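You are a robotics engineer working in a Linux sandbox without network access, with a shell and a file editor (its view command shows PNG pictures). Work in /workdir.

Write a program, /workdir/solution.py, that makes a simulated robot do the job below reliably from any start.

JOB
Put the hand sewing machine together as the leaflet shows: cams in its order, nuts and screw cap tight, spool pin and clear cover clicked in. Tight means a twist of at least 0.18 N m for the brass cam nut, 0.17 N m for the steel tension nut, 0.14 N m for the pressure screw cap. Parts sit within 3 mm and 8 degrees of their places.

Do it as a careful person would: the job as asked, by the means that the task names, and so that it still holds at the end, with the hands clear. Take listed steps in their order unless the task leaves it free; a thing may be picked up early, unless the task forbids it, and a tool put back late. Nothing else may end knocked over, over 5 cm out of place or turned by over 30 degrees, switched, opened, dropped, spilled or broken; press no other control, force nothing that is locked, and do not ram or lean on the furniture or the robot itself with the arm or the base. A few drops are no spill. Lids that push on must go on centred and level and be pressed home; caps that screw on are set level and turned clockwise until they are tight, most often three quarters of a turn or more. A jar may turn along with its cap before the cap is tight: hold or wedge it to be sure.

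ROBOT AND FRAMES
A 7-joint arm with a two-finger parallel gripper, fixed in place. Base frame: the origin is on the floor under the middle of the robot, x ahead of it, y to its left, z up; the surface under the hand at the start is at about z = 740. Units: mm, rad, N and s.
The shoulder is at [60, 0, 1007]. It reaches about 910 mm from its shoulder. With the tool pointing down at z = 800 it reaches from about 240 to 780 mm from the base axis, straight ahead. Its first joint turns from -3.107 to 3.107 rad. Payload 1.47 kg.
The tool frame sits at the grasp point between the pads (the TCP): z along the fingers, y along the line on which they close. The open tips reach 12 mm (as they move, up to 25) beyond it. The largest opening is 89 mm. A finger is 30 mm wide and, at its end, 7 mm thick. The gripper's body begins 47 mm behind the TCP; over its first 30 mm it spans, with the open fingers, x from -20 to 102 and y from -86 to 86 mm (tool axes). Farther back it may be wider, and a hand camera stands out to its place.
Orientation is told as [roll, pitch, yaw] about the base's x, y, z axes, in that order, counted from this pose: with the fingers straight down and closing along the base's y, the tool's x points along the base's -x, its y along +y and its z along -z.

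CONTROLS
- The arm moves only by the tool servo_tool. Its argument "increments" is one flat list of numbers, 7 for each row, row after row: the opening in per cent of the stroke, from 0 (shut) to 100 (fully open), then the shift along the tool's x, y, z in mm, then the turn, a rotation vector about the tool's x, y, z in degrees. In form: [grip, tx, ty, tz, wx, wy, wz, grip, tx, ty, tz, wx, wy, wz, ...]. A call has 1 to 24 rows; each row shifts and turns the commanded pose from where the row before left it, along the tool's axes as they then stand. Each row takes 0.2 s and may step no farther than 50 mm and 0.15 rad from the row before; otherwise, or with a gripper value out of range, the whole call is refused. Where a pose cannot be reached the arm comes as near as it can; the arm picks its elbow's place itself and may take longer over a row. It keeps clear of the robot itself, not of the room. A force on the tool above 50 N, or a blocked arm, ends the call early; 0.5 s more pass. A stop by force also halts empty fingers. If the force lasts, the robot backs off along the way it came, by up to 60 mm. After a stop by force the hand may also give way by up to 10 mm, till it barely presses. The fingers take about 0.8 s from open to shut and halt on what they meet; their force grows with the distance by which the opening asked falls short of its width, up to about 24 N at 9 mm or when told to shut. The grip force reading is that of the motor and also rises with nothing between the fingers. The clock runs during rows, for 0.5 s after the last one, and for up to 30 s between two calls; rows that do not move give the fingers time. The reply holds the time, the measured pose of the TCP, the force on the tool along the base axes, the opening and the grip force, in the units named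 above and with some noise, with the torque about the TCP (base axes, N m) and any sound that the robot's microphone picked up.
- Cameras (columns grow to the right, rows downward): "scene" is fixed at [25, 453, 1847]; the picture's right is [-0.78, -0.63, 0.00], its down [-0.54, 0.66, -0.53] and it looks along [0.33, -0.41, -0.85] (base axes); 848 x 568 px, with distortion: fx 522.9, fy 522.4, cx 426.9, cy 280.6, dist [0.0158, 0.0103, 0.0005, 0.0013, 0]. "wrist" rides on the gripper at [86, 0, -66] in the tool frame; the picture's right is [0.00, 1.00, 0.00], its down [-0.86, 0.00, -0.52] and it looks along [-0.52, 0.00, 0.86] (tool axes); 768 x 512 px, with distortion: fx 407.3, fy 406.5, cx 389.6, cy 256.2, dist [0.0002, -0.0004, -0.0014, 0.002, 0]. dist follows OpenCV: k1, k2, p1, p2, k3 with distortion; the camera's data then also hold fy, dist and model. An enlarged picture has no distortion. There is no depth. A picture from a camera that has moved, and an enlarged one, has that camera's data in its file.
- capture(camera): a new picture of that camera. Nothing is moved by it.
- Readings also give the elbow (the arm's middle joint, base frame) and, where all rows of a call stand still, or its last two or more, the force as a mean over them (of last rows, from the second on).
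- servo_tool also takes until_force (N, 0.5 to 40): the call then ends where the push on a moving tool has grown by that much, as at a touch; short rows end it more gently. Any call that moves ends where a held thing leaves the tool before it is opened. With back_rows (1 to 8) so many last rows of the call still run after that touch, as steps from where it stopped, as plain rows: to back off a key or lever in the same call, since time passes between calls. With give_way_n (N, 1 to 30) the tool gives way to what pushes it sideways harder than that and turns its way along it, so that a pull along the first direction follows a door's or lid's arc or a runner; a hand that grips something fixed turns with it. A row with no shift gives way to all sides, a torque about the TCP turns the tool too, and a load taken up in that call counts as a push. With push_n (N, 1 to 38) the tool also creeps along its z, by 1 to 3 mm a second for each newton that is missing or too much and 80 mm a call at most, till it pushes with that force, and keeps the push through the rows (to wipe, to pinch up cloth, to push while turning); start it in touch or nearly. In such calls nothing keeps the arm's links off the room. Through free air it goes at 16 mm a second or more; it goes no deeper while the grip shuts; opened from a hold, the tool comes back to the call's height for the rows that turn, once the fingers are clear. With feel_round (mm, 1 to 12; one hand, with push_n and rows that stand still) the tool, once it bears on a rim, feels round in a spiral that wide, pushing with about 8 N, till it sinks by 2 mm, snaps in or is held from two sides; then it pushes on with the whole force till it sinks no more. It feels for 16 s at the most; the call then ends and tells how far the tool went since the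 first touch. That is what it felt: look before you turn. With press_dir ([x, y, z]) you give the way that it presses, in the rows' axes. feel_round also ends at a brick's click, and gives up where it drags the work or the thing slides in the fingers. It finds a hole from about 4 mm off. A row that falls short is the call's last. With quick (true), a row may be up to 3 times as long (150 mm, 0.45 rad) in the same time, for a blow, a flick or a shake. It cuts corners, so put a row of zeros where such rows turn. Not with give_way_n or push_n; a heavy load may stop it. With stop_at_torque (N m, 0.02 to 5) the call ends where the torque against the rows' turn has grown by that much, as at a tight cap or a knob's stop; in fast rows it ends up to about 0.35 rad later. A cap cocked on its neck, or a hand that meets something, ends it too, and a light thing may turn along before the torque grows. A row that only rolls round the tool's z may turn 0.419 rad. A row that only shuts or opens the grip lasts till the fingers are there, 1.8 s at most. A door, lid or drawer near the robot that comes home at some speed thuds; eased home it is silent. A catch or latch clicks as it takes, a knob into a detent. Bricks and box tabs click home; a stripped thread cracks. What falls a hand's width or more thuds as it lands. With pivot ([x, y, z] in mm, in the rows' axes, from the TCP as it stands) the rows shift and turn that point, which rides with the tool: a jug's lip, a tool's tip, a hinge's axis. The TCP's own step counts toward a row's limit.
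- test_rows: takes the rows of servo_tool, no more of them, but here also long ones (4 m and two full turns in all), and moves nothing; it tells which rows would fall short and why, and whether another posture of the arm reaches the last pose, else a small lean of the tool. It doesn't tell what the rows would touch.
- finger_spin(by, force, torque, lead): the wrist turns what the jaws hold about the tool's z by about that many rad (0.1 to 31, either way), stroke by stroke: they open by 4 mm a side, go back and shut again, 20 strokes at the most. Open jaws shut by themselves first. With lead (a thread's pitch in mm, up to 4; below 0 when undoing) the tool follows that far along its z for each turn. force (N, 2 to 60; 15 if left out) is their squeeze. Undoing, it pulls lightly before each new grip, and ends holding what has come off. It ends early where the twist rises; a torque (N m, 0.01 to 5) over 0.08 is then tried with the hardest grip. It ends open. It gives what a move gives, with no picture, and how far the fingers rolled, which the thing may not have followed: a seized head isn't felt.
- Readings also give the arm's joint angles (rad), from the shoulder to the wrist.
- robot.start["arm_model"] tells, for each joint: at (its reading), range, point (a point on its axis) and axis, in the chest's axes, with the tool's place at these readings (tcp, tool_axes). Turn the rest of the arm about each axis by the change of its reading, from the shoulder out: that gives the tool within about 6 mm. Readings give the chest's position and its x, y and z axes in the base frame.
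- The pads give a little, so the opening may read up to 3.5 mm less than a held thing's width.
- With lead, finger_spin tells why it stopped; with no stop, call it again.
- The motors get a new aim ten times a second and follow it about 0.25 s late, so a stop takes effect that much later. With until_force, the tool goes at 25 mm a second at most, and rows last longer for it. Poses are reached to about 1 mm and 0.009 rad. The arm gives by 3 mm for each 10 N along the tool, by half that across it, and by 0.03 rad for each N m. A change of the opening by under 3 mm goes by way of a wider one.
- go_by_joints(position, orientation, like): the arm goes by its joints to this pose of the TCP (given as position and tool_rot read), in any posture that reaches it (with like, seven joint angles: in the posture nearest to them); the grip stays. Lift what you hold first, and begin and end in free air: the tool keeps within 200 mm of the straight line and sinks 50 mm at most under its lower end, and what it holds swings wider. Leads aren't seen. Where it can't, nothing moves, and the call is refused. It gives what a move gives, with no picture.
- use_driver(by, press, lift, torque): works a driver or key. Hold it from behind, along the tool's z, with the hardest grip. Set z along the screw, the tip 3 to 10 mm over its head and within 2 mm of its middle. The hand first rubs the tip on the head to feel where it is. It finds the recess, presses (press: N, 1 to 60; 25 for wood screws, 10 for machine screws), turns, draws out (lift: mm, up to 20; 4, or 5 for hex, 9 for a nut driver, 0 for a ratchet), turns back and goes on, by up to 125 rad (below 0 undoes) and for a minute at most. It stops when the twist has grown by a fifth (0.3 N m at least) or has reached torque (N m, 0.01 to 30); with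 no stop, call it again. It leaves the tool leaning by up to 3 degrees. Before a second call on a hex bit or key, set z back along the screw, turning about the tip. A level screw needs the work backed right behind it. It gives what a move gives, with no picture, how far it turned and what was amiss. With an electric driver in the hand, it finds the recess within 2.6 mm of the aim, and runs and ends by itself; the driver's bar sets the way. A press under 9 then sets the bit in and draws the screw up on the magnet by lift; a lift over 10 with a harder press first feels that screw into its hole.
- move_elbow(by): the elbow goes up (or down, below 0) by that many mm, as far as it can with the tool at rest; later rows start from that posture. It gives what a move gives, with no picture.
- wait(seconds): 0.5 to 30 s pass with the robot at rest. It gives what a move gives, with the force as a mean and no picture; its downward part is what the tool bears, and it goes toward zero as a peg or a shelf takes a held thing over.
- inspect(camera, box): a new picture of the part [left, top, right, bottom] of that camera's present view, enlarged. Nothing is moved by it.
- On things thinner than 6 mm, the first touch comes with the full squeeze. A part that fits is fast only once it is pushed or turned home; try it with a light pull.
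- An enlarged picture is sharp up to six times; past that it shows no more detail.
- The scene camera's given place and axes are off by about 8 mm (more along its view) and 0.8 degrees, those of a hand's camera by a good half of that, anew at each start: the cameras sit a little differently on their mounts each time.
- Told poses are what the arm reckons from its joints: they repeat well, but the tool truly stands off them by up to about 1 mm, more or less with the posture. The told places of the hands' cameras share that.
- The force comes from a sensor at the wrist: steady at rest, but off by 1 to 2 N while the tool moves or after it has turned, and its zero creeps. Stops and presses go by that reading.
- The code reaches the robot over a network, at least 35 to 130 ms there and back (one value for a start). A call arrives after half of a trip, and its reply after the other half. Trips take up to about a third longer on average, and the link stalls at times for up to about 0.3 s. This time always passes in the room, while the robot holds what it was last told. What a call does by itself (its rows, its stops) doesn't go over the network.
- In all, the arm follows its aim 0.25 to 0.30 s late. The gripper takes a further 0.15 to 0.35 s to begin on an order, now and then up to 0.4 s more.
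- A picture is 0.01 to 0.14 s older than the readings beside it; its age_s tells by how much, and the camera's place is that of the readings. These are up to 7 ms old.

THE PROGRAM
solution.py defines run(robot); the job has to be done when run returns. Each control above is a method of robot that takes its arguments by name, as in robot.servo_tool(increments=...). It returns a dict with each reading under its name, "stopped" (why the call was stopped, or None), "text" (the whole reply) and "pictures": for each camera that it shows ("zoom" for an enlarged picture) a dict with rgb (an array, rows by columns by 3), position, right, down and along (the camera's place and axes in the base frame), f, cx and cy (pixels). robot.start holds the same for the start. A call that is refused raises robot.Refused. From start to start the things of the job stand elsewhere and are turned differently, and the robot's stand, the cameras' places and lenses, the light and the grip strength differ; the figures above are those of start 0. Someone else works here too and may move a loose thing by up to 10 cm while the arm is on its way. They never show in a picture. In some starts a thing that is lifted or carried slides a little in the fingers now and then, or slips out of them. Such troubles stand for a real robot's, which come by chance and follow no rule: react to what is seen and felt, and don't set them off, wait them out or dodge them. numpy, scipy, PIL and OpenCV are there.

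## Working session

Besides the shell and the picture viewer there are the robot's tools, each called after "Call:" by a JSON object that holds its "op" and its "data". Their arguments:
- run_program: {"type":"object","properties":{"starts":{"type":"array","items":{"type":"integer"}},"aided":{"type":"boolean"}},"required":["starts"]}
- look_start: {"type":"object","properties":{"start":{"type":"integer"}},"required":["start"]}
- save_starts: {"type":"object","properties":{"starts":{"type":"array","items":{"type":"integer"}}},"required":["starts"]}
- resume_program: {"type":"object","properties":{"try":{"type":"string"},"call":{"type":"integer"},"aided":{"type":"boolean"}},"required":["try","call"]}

Start 0 reads:
time_s: 0.0
position: [351.4, -301.2, 1155.2]
tool_rot: [0.0, 0.0, 0.0]
wrist_force: [0.0, 0.0, 0.0]
wrist_torque: [0.0, 0.0, 0.0]
gripper_width: 88.8
grip_force: 0.0
joint angles: [-0.435, -0.168, -0.321, 1.67, -0.052, 1.63, 2.386]
elbow: [53.1, -15.2, 1303.9]
chest position: [-0.0, -0.1, 1006.9]
chest axes: [[1.0, 0.0, 0.0], [0.0, 1.0, 0.0], [0.0, 0.0, 1.0]]
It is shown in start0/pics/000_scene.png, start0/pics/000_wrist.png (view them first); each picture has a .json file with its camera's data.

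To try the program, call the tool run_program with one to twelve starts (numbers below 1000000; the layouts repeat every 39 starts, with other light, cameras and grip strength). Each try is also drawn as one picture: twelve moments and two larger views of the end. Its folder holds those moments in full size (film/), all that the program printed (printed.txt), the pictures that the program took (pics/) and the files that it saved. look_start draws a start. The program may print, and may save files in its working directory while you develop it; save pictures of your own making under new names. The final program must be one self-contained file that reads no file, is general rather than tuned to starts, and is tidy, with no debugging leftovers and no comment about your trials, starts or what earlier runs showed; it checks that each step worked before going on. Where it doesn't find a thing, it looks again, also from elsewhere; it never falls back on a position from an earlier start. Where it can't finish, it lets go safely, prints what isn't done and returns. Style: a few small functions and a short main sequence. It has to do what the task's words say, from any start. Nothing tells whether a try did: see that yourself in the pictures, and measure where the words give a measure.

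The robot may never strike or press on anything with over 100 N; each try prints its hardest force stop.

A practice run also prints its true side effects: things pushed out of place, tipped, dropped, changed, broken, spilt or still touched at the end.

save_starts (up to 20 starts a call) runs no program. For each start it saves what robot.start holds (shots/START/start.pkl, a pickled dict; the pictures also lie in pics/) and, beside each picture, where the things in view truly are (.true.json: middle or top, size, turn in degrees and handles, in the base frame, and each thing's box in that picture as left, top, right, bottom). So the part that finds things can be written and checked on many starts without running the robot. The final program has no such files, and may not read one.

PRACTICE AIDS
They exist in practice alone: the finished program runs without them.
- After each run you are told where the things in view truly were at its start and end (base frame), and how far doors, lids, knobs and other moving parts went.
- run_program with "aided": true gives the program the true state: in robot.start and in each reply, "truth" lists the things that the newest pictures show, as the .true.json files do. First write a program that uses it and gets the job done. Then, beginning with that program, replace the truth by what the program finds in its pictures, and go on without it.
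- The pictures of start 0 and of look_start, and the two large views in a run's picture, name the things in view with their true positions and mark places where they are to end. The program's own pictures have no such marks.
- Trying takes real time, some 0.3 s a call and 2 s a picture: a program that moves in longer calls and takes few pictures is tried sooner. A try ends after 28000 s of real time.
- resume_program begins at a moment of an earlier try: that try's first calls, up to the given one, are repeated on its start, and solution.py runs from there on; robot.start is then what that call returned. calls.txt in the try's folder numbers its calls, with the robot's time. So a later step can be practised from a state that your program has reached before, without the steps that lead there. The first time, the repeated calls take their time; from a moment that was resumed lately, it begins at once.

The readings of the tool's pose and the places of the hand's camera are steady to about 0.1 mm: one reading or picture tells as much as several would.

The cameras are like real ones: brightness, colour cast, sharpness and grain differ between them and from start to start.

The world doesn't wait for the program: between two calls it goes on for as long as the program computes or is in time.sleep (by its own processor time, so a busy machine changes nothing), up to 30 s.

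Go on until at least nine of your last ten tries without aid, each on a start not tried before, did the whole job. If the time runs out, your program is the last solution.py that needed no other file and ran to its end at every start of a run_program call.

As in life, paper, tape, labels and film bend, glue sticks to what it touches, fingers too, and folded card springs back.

```bash
cd /workdir; ls -laR . | head -50; cat start0/pics/*.json; nproc; free -g; python3 -c "import sys, numpy, scipy, cv2, PIL; print(sys.version, numpy.__version__, scipy.__version__, cv2.__version__, PIL.__version__)"
```

```text
.:
total 16
drwxr-xr-x  4 agent agent 4096 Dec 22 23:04 .
drwxr-xr-x 22 root  root  4096 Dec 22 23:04 ..
drwxr-xr-x  2 agent agent 4096 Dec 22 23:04 pics
drwxr-xr-x  3 agent agent 4096 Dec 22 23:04 start0

./pics:
total 8
drwxr-xr-x 2 agent agent 4096 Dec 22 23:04 .
drwxr-xr-x 4 agent agent 4096 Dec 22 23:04 ..

./start0:
total 12
drwxr-xr-x 3 agent agent 4096 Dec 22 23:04 .
drwxr-xr-x 4 agent agent 4096 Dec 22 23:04 ..
drwxr-xr-x 2 agent agent 4096 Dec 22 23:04 pics

./start0/pics:
total 1244
drwxr-xr-x 2 agent agent   4096 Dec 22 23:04 .
drwxr-xr-x 3 agent agent   4096 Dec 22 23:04 ..
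-rw-r--r-- 1 agent agent    272 Jan  1  1970 000_scene.json
-rw-r--r-- 1 agent agent 729122 Jan  1  1970 000_scene.png
-rw-r--r-- 1 agent agent    274 Jan  1  1970 000_wrist.json
-rw-r--r-- 1 agent agent 523038 Jan  1  1970 000_wrist.png
{"position": [25.0, 453.0, 1847.0], "right": [-0.7772, -0.6293, 0.0], "down": [-0.535, 0.6607, -0.5265], "along": [0.3314, -0.4092, -0.8502], "f": 522.9, "cx": 426.9, "cy": 280.6, "fy": 522.4, "dist": [0.0158, 0.0103, 0.0005, 0.0013, 0], "model": "radial", "age_s": 0.047}{"position": [266.1, -301.0, 1221.6], "right": [0.0004, 1.0, -0.0004], "down": [0.8564, -0.0002, 0.5164], "along": [0.5164, -0.0005, -0.8564], "f": 407.3, "cx": 389.6, "cy": 256.2, "fy": 406.5, "dist": [0.0002, -0.0004, -0.0014, 0.002, 0], "model": "radial", "age_s": 0.042}2
               total        used        free      shared  buff/cache   available
Mem:               3           0           3           0           0           3
Swap:              0           0           0
3.13.15 (main, Aug  5 2026, 12:25:43) [GCC 15.3.0] 2.3.5 1.16.1 4.12.0 12.3.0
```

View /workdir/start0/pics/000_scene.png

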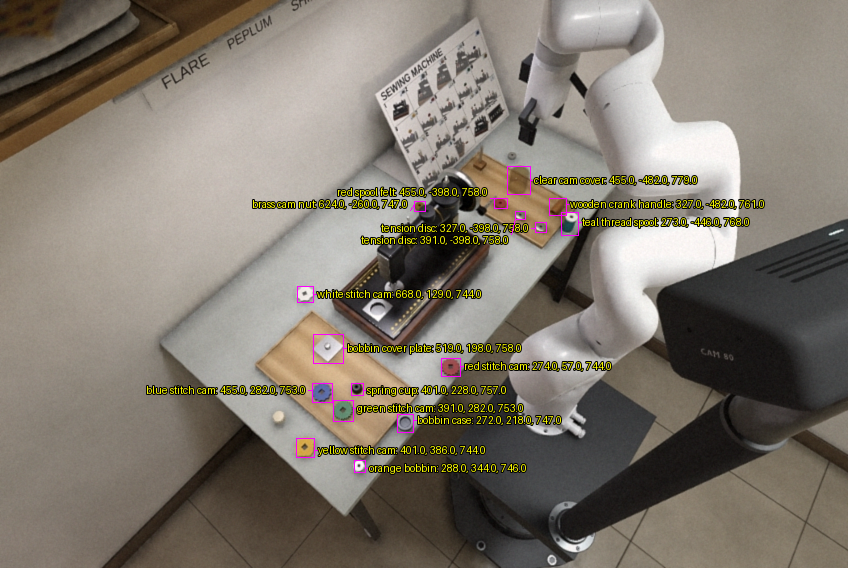

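View /workdir/start0/pics/000_wrist.png

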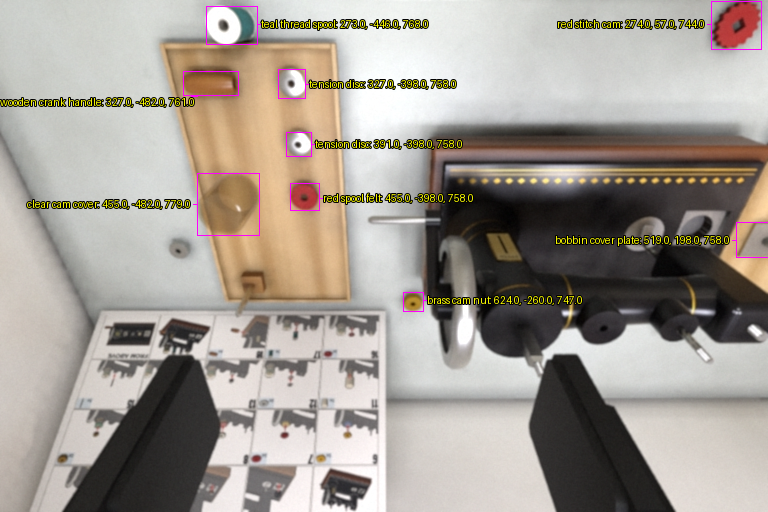

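Call:
{"op": "save_starts", "data": {"starts": [0,1,2,3,4,5,6,7,8,9,10,11,12,13,14,15,16,17,18,19]}}

```text
shots/0: start.pkl, pics/000_scene.true.json, pics/000_wrist.true.json
shots/1: start.pkl, pics/000_scene.true.json, pics/000_wrist.true.json
shots/2: start.pkl, pics/000_scene.true.json, pics/000_wrist.true.json
shots/3: start.pkl, pics/000_scene.true.json, pics/000_wrist.true.json
shots/4: start.pkl, pics/000_scene.true.json, pics/000_wrist.true.json
shots/5: start.pkl, pics/000_scene.true.json, pics/000_wrist.true.json
shots/6: start.pkl, pics/000_scene.true.json, pics/000_wrist.true.json
shots/7: start.pkl, pics/000_scene.true.json, pics/000_wrist.true.json
shots/8: start.pkl, pics/000_scene.true.json, pics/000_wrist.true.json
shots/9: start.pkl, pics/000_scene.true.json, pics/000_wrist.true.json
shots/10: start.pkl, pics/000_scene.true.json, pics/000_wrist.true.json
shots/11: start.pkl, pics/000_scene.true.json, pics/000_wrist.true.json
shots/12: start.pkl, pics/000_scene.true.json, pics/000_wrist.true.json
shots/13: start.pkl, pics/000_scene.true.json, pics/000_wrist.true.json
shots/14: start.pkl, pics/000_scene.true.json, pics/000_wrist.true.json
shots/15: start.pkl, pics/000_scene.true.json, pics/000_wrist.true.json
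shots/16: start.pkl, pics/000_scene.true.json, pics/000_wrist.true.json
shots/17: start.pkl, pics/000_scene.true.json, pics/000_wrist.true.json
shots/18: start.pkl, pics/000_scene.true.json, pics/000_wrist.true.json
shots/19: start.pkl, pics/000_scene.true.json, pics/000_wrist.true.json
```

Call:
{"op": "save_starts", "data": {"starts": [20,21,22,23,24,25,26,27,28,29,30,31,32,33,34,35,36,37,38,39]}}

```text
shots/20: start.pkl, pics/000_scene.true.json, pics/000_wrist.true.json
shots/21: start.pkl, pics/000_scene.true.json, pics/000_wrist.true.json
shots/22: start.pkl, pics/000_scene.true.json, pics/000_wrist.true.json
shots/23: start.pkl, pics/000_scene.true.json, pics/000_wrist.true.json
shots/24: start.pkl, pics/000_scene.true.json, pics/000_wrist.true.json
shots/25: start.pkl, pics/000_scene.true.json, pics/000_wrist.true.json
shots/26: start.pkl, pics/000_scene.true.json, pics/000_wrist.true.json
shots/27: start.pkl, pics/000_scene.true.json, pics/000_wrist.true.json
shots/28: start.pkl, pics/000_scene.true.json, pics/000_wrist.true.json
shots/29: start.pkl, pics/000_scene.true.json, pics/000_wrist.true.json
shots/30: start.pkl, pics/000_scene.true.json, pics/000_wrist.true.json
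shots/31: start.pkl, pics/000_scene.true.json, pics/000_wrist.true.json
shots/32: start.pkl, pics/000_scene.true.json, pics/000_wrist.true.json
shots/33: start.pkl, pics/000_scene.true.json, pics/000_wrist.true.json
shots/34: start.pkl, pics/000_scene.true.json, pics/000_wrist.true.json
shots/35: start.pkl, pics/000_scene.true.json, pics/000_wrist.true.json
shots/36: start.pkl, pics/000_scene.true.json, pics/000_wrist.true.json
shots/37: start.pkl, pics/000_scene.true.json, pics/000_wrist.true.json
shots/38: start.pkl, pics/000_scene.true.json, pics/000_wrist.true.json
shots/39: start.pkl, pics/000_scene.true.json, pics/000_wrist.true.json
```

```bash
cd /workdir; ls -R shots/0; cat shots/0/pics/000_scene.true.json; echo; cat shots/0/pics/000_wrist.true.json; python3 -c "
import pickle
d=pickle.load(open('shots/0/start.pkl','rb'))
for k,v in d.items():
    if k=='pictures':
        for c,p in v.items(): print(c,{a:(b if a!='rgb' else b.shape) for a,b in p.items()})
    else: print(k,v)
"
```

```text
shots/0:
pics
start.pkl

shots/0/pics:
000_scene.json
000_scene.png
000_scene.true.json
000_wrist.json
000_wrist.png
000_wrist.true.json
{"time_s": 0.0, "things": [{"name": "bobbin case", "centre": [272.0, 218.0, 747.0], "size": [34.0, 34.0, 15.0], "yaw": 106.0, "tilt": 0, "foot_top_z": [740.0, 755.0], "box": [397, 414, 413, 432]}, {"name": "orange bobbin", "centre": [288.0, 344.0, 746.0], "size": [21.0, 20.0, 12.0], "yaw": 146.0, "tilt": 0, "foot_top_z": [740.0, 751.0], "box": [354, 460, 365, 472]}, {"name": "bobbin cover plate", "centre": [519.0, 198.0, 758.0], "size": [50.0, 50.0, 18.0], "yaw": -90.0, "tilt": 0, "foot_top_z": [749.0, 767.0], "box": [313, 334, 343, 363]}, {"name": "blue stitch cam", "centre": [455.0, 282.0, 753.0], "size": [41.0, 41.0, 8.0], "yaw": -90.0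, "tilt": 0, "foot_top_z": [749.0, 757.0], "box": [312, 383, 332, 402]}, {"name": "yellow stitch cam", "centre": [401.0, 386.0, 744.0], "size": [41.0, 41.0, 8.0], "yaw": 176.0, "tilt": 0, "foot_top_z": [740.0, 748.0], "box": [296, 438, 314, 457]}, {"name": "red stitch cam", "centre": [274.0, 57.0, 744.0], "size": [41.0, 41.0, 8.0], "yaw": 40.0, "tilt": 0, "foot_top_z": [740.0, 748.0], "box": [441, 358, 460, 376]}, {"name": "white stitch cam", "centre": [668.0, 129.0, 744.0], "size": [41.0, 41.0, 8.0], "yaw": -24.0, "tilt": 0, "foot_top_z": [740.0, 748.0], "box": [297, 286, 313, 302]}, {"name": "green stitch cam", "centre": [391.0, 282.0, 753.0], "size": [41.0, 41.0, 8.0], "yaw": -90.0, "tilt": 0, "foot_top_z": [749.0, 757.0], "box": [333, 400, 353, 421]}, {"name": "tension disc", "centre": [327.0, -398.0, 758.0], "size": [28.0, 27.0, 5.0], "yaw": -90.0, "tilt": 0, "foot_top_z": [756.0, 761.0], "box": [535, 222, 546, 232]}, {"name": "tension disc", "centre": [391.0, -398.0, 758.0], "size": [28.0, 27.0, 5.0], "yaw": -90.0, "tilt": 0, "foot_top_z": [756.0, 761.0], "box": [515, 211, 525, 219]}, {"name": "spring cup", "centre": [401.0, 228.0, 757.0], "size": [24.0, 23.0, 16.0], "yaw": -7.0, "tilt": 0, "foot_top_z": [749.0, 765.0], "box": [351, 383, 363, 395]}, {"name": "red spool felt", "centre": [455.0, -398.0, 758.0], "size": [33.0, 31.0, 5.0], "yaw": -90.0, "tilt": 0, "foot_top_z": [756.0, 761.0], "box": [494, 198, 507, 208]}, {"name": "teal thread spool", "centre": [273.0, -446.0, 768.0], "size": [30.0, 29.0, 56.0], "yaw": 131.0, "tilt": 0, "foot_top_z": [740.0, 796.0], "box": [561, 212, 578, 235]}, {"name": "wooden crank handle", "centre": [327.0, -482.0, 761.0], "size": [23.0, 22.0, 50.0], "yaw": 91.0, "tilt": 90, "foot_top_z": [749.0, 772.0], "box": [549, 198, 566, 215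]}, {"name": "brass cam nut", "centre": [624.0, -260.0, 747.0], "size": [28.0, 27.0, 13.0], "yaw": 11.0, "tilt": 0, "foot_top_z": [740.0, 753.0], "box": [414, 201, 425, 211]}, {"name": "clear cam cover", "centre": [455.0, -482.0, 779.0], "size": [54.0, 53.0, 61.0], "yaw": -90.0, "tilt": 0, "foot_top_z": [749.0, 810.0], "box": [507, 166, 530, 194]}]}
{"time_s": 0.0, "things": [{"name": "bobbin case", "centre": [272.0, 218.0, 747.0], "size": [34.0, 34.0, 15.0], "yaw": 106.0, "tilt": 0, "foot_top_z": [740.0, 755.0]}, {"name": "orange bobbin", "centre": [288.0, 344.0, 746.0], "size": [21.0, 20.0, 12.0], "yaw": 146.0, "tilt": 0, "foot_top_z": [740.0, 751.0]}, {"name": "bobbin cover plate", "centre": [519.0, 198.0, 758.0], "size": [50.0, 50.0, 18.0], "yaw": -90.0, "tilt": 0, "foot_top_z": [749.0, 767.0], "box": [736, 222, 788, 257]}, {"name": "blue stitch cam", "centre": [455.0, 282.0, 753.0], "size": [41.0, 41.0, 8.0], "yaw": -90.0, "tilt": 0, "foot_top_z": [749.0, 757.0]}, {"name": "yellow stitch cam", "centre": [401.0, 386.0, 744.0], "size": [41.0, 41.0, 8.0], "yaw": 176.0, "tilt": 0, "foot_top_z": [740.0, 748.0]}, {"name": "red stitch cam", "centre": [274.0, 57.0, 744.0], "size": [41.0, 41.0, 8.0], "yaw": 40.0, "tilt": 0, "foot_top_z": [740.0, 748.0], "box": [711, 1, 761, 49]}, {"name": "white stitch cam", "centre": [668.0, 129.0, 744.0], "size": [41.0, 41.0, 8.0], "yaw": -24.0, "tilt": 0, "foot_top_z": [740.0, 748.0]}, {"name": "green stitch cam", "centre": [391.0, 282.0, 753.0], "size": [41.0, 41.0, 8.0], "yaw": -90.0, "tilt": 0, "foot_top_z": [749.0, 757.0]}, {"name": "tension disc", "centre": [327.0, -398.0, 758.0], "size": [28.0, 27.0, 5.0], "yaw": -90.0, "tilt": 0, "foot_top_z": [756.0, 761.0], "box": [278, 69, 305, 98]}, {"name": "tension disc", "centre": [391.0, -398.0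, 758.0], "size": [28.0, 27.0, 5.0], "yaw": -90.0, "tilt": 0, "foot_top_z": [756.0, 761.0], "box": [286, 132, 311, 156]}, {"name": "spring cup", "centre": [401.0, 228.0, 757.0], "size": [24.0, 23.0, 16.0], "yaw": -7.0, "tilt": 0, "foot_top_z": [749.0, 765.0]}, {"name": "red spool felt", "centre": [455.0, -398.0, 758.0], "size": [33.0, 31.0, 5.0], "yaw": -90.0, "tilt": 0, "foot_top_z": [756.0, 761.0], "box": [290, 183, 319, 210]}, {"name": "teal thread spool", "centre": [273.0, -446.0, 768.0], "size": [30.0, 29.0, 56.0], "yaw": 131.0, "tilt": 0, "foot_top_z": [740.0, 796.0], "box": [206, 6, 257, 44]}, {"name": "wooden crank handle", "centre": [327.0, -482.0, 761.0], "size": [23.0, 22.0, 50.0], "yaw": 91.0, "tilt": 90, "foot_top_z": [749.0, 772.0], "box": [183, 71, 238, 95]}, {"name": "brass cam nut", "centre": [624.0, -260.0, 747.0], "size": [28.0, 27.0, 13.0], "yaw": 11.0, "tilt": 0, "foot_top_z": [740.0, 753.0], "box": [403, 292, 423, 311]}, {"name": "clear cam cover", "centre": [455.0, -482.0, 779.0], "size": [54.0, 53.0, 61.0], "yaw": -90.0, "tilt": 0, "foot_top_z": [749.0, 810.0], "box": [197, 173, 259, 235]}]}stopped None
text time_s: 0.0
position: [351.4, -301.2, 1155.2]
tool_rot: [0.0, 0.0, 0.0]
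wrist_force: [0.0, 0.0, 0.0]
wrist_torque: [0.0, 0.0, 0.0]
gripper_width: 88.8
grip_force: 0.0
joint angles: [-0.435, -0.168, -0.321, 1.67, -0.052, 1.63, 2.386]
elbow: [53.1, -15.2, 1303.9]
chest position: [-0.0, -0.1, 1006.9]
chest axes: [[1.0, 0.0, 0.0], [0.0, 1.0, 0.0], [0.0, 0.0, 1.0]]
time_s 0.0
position [351.4, -301.2, 1155.2]
tool_rot [0.0, 0.0, 0.0]
wrist_force [0.0, 0.0, 0.0]
wrist_torque [0.0, 0.0, 0.0]
gripper_width 88.8
grip_force 0.0
joint angles [-0.435, -0.168, -0.321, 1.67, -0.052, 1.63, 2.386]
elbow [53.1, -15.2, 1303.9]
chest position [-0.0, -0.1, 1006.9]
chest axes [[1.0, 0.0, 0.0], [0.0, 1.0, 0.0], [0.0, 0.0, 1.0]]
scene {'position': array([  25.,  453., 1847.]), 'right': array([-0.7772, -0.6293,  0.    ]), 'down': array([-0.535 ,  0.6607, -0.5265]), 'along': array([ 0.3314, -0.4092, -0.8502]), 'f': 522.9, 'cx': 426.9, 'cy': 280.6, 'fy': 522.4, 'dist': array([0.0158, 0.0103, 0.0005, 0.0013, 0.    ]), 'model': 'radial', 'age_s': 0.047, 'rgb': (568, 848, 3)}
wrist {'position': array([ 266.1, -301. , 1221.6]), 'right': array([ 4.e-04,  1.e+00, -4.e-04]), 'down': array([ 8.564e-01, -2.000e-04,  5.164e-01]), 'along': array([ 5.164e-01, -5.000e-04, -8.564e-01]), 'f': 407.3, 'cx': 389.6, 'cy': 256.2, 'fy': 406.5, 'dist': array([ 0.0002, -0.0004, -0.0014,  0.002 ,  0.    ]), 'model': 'radial', 'age_s': 0.042, 'rgb': (512, 768, 3)}
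arm_model {'at': [-0.43424, -0.16738, -0.32132, 1.67011, -0.05271, 1.63066, 2.38639], 'range': [[-3.05433, 3.05433], [-2.02458, 2.05949], [-3.05433, 3.05433], [-0.05236, 3.15905], [-3.05433, 3.05433], [-1.65806, 3.10669], [-3.05433, 3.05433]], 'point': [[60.0, 0.0, 0.0], [60.0, 0.0, 0.0], [15.7, 20.5, 288.9], [53.3, -15.2, 297.2], [296.2, -249.2, 394.9], [296.2, -249.2, 394.9], [351.6, -301.2, 297.9]], 'axis': [[0.0, 0.0, 1.0], [0.4208, 0.9072, 0.0], [-0.1512, 0.0701, 0.986], [0.6818, 0.7297, 0.0526], [0.7272, -0.6838, 0.0596], [0.685, 0.7285, 0.0], [-0.0001, 0.0001, -1.0]], 'slides': [False, False, False, False, False, False, False], 'tcp': [351.6, -301.2, 148.1], 'tool_axes': [[-1.0, -0.0006, 0.0001], [-0.0006, 1.0, 0.0001], [-0.0001, 0.0001, -1.0]]}
```

```bash
cd /workdir; python3 -c "
import pickle, cv2, numpy as np
ims=[];
for s in range(40):
    d=pickle.load(open(f'shots/{s}/start.pkl','rb'))
    im=d['pictures']['scene']['rgb'].copy()
    cv2.putText(im,str(s),(10,40),0,1.3,(255,0,0),3)
    ims.append(im)
    print(s,d['position'],d['tool_rot'],d['chest position'],d['pictures']['scene']['position'], d['pictures']['wrist']['f'], d['pictures']['wrist']['rgb'].shape, im.shape)
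import os
os.makedirs('v',exist_ok=True)
for k in range(0,40,6):
    g=[cv2.resize(i,(848,568)) for i in ims[k:k+6]]
    while len(g)<6: g.append(g[0]*0)
    m=np.vstack([np.hstack(g[0:2]),np.hstack(g[2:4]),np.hstack(g[4:6])])
    cv2.imwrite(f'v/m{k}.jpg',m[:,:,::-1])
"
```

```text
0 [351.4, -301.2, 1155.2] [0.0, 0.0, 0.0] [-0.0, -0.1, 1006.9] [  25.  453. 1847.] 407.3 (512, 768, 3) (568, 848, 3)
1 [443.9, 75.6, 1189.7] [0.0, 0.0, -0.002] [0.0, 0.0, 1006.9] [-510.8  411.4 1553.7] 407.3 (512, 768, 3) (568, 848, 3)
2 [376.7, 275.1, 1199.5] [0.0, -0.002, 0.0] [-0.0, -0.1, 1007.2] [ 155.8  -52.3 1998.3] 407.3 (512, 768, 3) (568, 848, 3)
3 [53.4, 388.5, 1189.5] [0.002, 0.0, 0.0] [-0.2, 0.1, 1007.0] [-539.6  426.1 1408.9] 407.3 (512, 768, 3) (568, 848, 3)
4 [309.8, 239.3, 1222.8] [0.002, 0.0, -0.002] [-0.1, -0.1, 1006.9] [-374.9 1705.8 1287.5] 407.3 (512, 768, 3) (568, 848, 3)
5 [300.2, 111.2, 1241.2] [-0.005, 0.0, -0.005] [0.2, 0.1, 1007.0] [-263.2  829.5 1415. ] 407.3 (512, 768, 3) (568, 848, 3)
6 [77.8, 456.2, 1179.4] [0.0, 0.0, -0.002] [0.1, 0.1, 1007.0] [-201.4  193.1 2324.3] 407.3 (512, 768, 3) (568, 848, 3)
7 [319.7, 5.6, 1177.4] [0.002, 0.002, 0.0] [0.3, 0.1, 1006.9] [ 218.2 -495.9 1440.6] 407.3 (512, 768, 3) (568, 848, 3)
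8 [402.0, 91.4, 1164.2] [0.0, -0.004, 0.002] [-0.0, -0.0, 1007.0] [ 291.7 -248.9 2307.8] 407.3 (512, 768, 3) (568, 848, 3)
9 [411.9, 81.4, 1221.6] [0.004, -0.002, 0.002] [0.1, 0.1, 1006.8] [ -67.4  -93.2 2004.4] 407.3 (512, 768, 3) (568, 848, 3)
10 [391.3, 17.0, 1217.5] [0.0, 0.0, 0.0] [-0.2, -0.0, 1007.0] [ 111.6  164.9 2037. ] 407.3 (512, 768, 3) (568, 848, 3)
11 [367.6, -95.2, 1201.2] [0.0, 0.0, 0.0] [-0.0, 0.1, 1006.9] [-267.3  987.2 1959.3] 407.3 (512, 768, 3) (568, 848, 3)
12 [379.8, -95.9, 1213.8] [0.0, 0.002, -0.002] [-0.0, 0.0, 1006.9] [  84.8 -148.3 2036.8] 407.3 (512, 768, 3) (568, 848, 3)
13 [336.1, -318.1, 1158.2] [0.0, 0.0, 0.002] [0.3, 0.0, 1007.0] [-237.8  838.6 1981.8] 407.3 (512, 768, 3) (568, 848, 3)
14 [390.4, -25.9, 1223.8] [0.003, 0.002, -0.002] [-0.1, -0.2, 1007.0] [  72.2   18.3 2010.3] 407.3 (512, 768, 3) (568, 848, 3)
15 [455.2, -144.1, 1153.9] [0.0, 0.0, 0.0] [0.0, 0.0, 1006.9] [  25.8  700.6 1678.5] 407.3 (512, 768, 3) (568, 848, 3)
16 [330.3, 350.5, 1187.4] [0.0, 0.0, -0.002] [0.0, -0.1, 1007.1] [ 113.9  -89.7 2299.3] 407.3 (512, 768, 3) (568, 848, 3)
17 [422.0, -190.7, 1210.1] [0.002, 0.002, 0.0] [0.1, 0.1, 1007.1] [-133.5  651.6 1686.9] 407.3 (512, 768, 3) (568, 848, 3)
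18 [352.2, 195.8, 1239.5] [0.0, 0.0, 0.0] [-0.0, -0.0, 1007.1] [  76.3  -70.  2016.5] 407.3 (512, 768, 3) (568, 848, 3)
19 [296.7, 121.1, 1207.2] [0.0, 0.0, 0.0] [-0.1, -0.1, 1006.9] [ 131.3   79.3 2039.9] 407.3 (512, 768, 3) (568, 848, 3)
20 [304.0, 101.0, 1242.0] [0.0, 0.0, 0.002] [0.1, -0.1, 1007.0] [-225.1  745.5 1623.1] 407.3 (512, 768, 3) (568, 848, 3)
21 [335.0, -318.8, 1213.0] [0.003, -0.003, -0.002] [0.1, 0.0, 1006.9] [-233.   936.9 1764.1] 407.3 (512, 768, 3) (568, 848, 3)
22 [407.8, 165.5, 1139.0] [0.002, 0.0, 0.0] [0.1, -0.0, 1007.0] [ -33.3   27.3 2327.9] 407.3 (512, 768, 3) (568, 848, 3)
23 [424.0, -94.0, 1181.1] [0.001, -0.002, 0.002] [-0.0, 0.1, 1007.0] [ 225.2 -495.3 1282.1] 407.3 (512, 768, 3) (568, 848, 3)
24 [381.4, 262.0, 1204.1] [0.0, 0.0, 0.0] [0.2, -0.1, 1007.1] [-225.2 1017.9 1731.7] 407.3 (512, 768, 3) (568, 848, 3)
25 [345.9, 229.7, 1137.8] [0.0, 0.0, 0.0] [0.0, -0.0, 1006.8] [  91.4   22.3 1992.4] 407.3 (512, 768, 3) (568, 848, 3)
26 [371.4, -276.5, 1194.4] [0.0, 0.0, 0.0] [0.0, -0.0, 1006.9] [ 103.3   35.9 2043.8] 407.3 (512, 768, 3) (568, 848, 3)
27 [368.8, -306.4, 1179.6] [0.0, 0.0, 0.0] [0.1, 0.1, 1006.9] [ -75.9 -443.2 2318.6] 407.3 (512, 768, 3) (568, 848, 3)
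28 [416.9, -178.3, 1161.8] [0.0, 0.0, 0.0] [0.1, -0.2, 1006.9] [-127.3  817.9 1523.1] 407.3 (512, 768, 3) (568, 848, 3)
29 [390.7, -27.3, 1226.1] [-0.002, -0.002, 0.0] [-0.1, 0.0, 1006.8] [  96.5 -355.  1992.6] 407.3 (512, 768, 3) (568, 848, 3)
30 [369.5, -279.1, 1204.6] [0.0, 0.0, 0.002] [-0.2, 0.0, 1007.2] [ 120.   162.7 1975.5] 407.3 (512, 768, 3) (568, 848, 3)
31 [390.4, -249.2, 1204.7] [0.0, 0.0, 0.0] [-0.1, 0.1, 1006.9] [  51.2  493.2 1442.2] 407.3 (512, 768, 3) (568, 848, 3)
32 [422.7, 156.5, 1140.5] [0.0, 0.0, 0.0] [-0.0, 0.2, 1006.9] [ -73.8  949.8 1273.8] 407.3 (512, 768, 3) (568, 848, 3)
33 [334.4, -178.9, 1206.6] [0.0, 0.0, 0.0] [0.1, -0.1, 1007.1] [-188.7 -137.1 2304.3] 407.3 (512, 768, 3) (568, 848, 3)
34 [320.1, 12.7, 1168.3] [0.0, 0.0, 0.0] [-0.1, 0.1, 1007.1] [ 5.1200e+01 -1.0000e-01  2.0001e+03] 407.3 (512, 768, 3) (568, 848, 3)
35 [392.2, 245.8, 1168.3] [0.0, 0.0, 0.002] [0.1, -0.0, 1007.0] [-259.1 1084.8 1551. ] 407.3 (512, 768, 3) (568, 848, 3)
36 [385.3, 71.3, 1180.7] [0.002, 0.0, -0.002] [-0.2, 0.0, 1007.0] [-337.1  975.1 1814.4] 407.3 (512, 768, 3) (568, 848, 3)
37 [288.4, 139.6, 1207.1] [0.0, 0.0, 0.0] [-0.1, -0.2, 1007.1] [ 222.5  497.8 1440. ] 407.3 (512, 768, 3) (568, 848, 3)
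38 [419.2, 50.3, 1195.2] [0.0, 0.0, 0.0] [-0.1, -0.0, 1006.8] [-165.2  481.6 1701.6] 407.3 (512, 768, 3) (568, 848, 3)
39 [351.2, -172.7, 1232.0] [-0.002, 0.002, 0.002] [0.0, 0.0, 1006.9] [  -5.9 -100.1 2013.8] 407.3 (512, 768, 3) (568, 848, 3)
```

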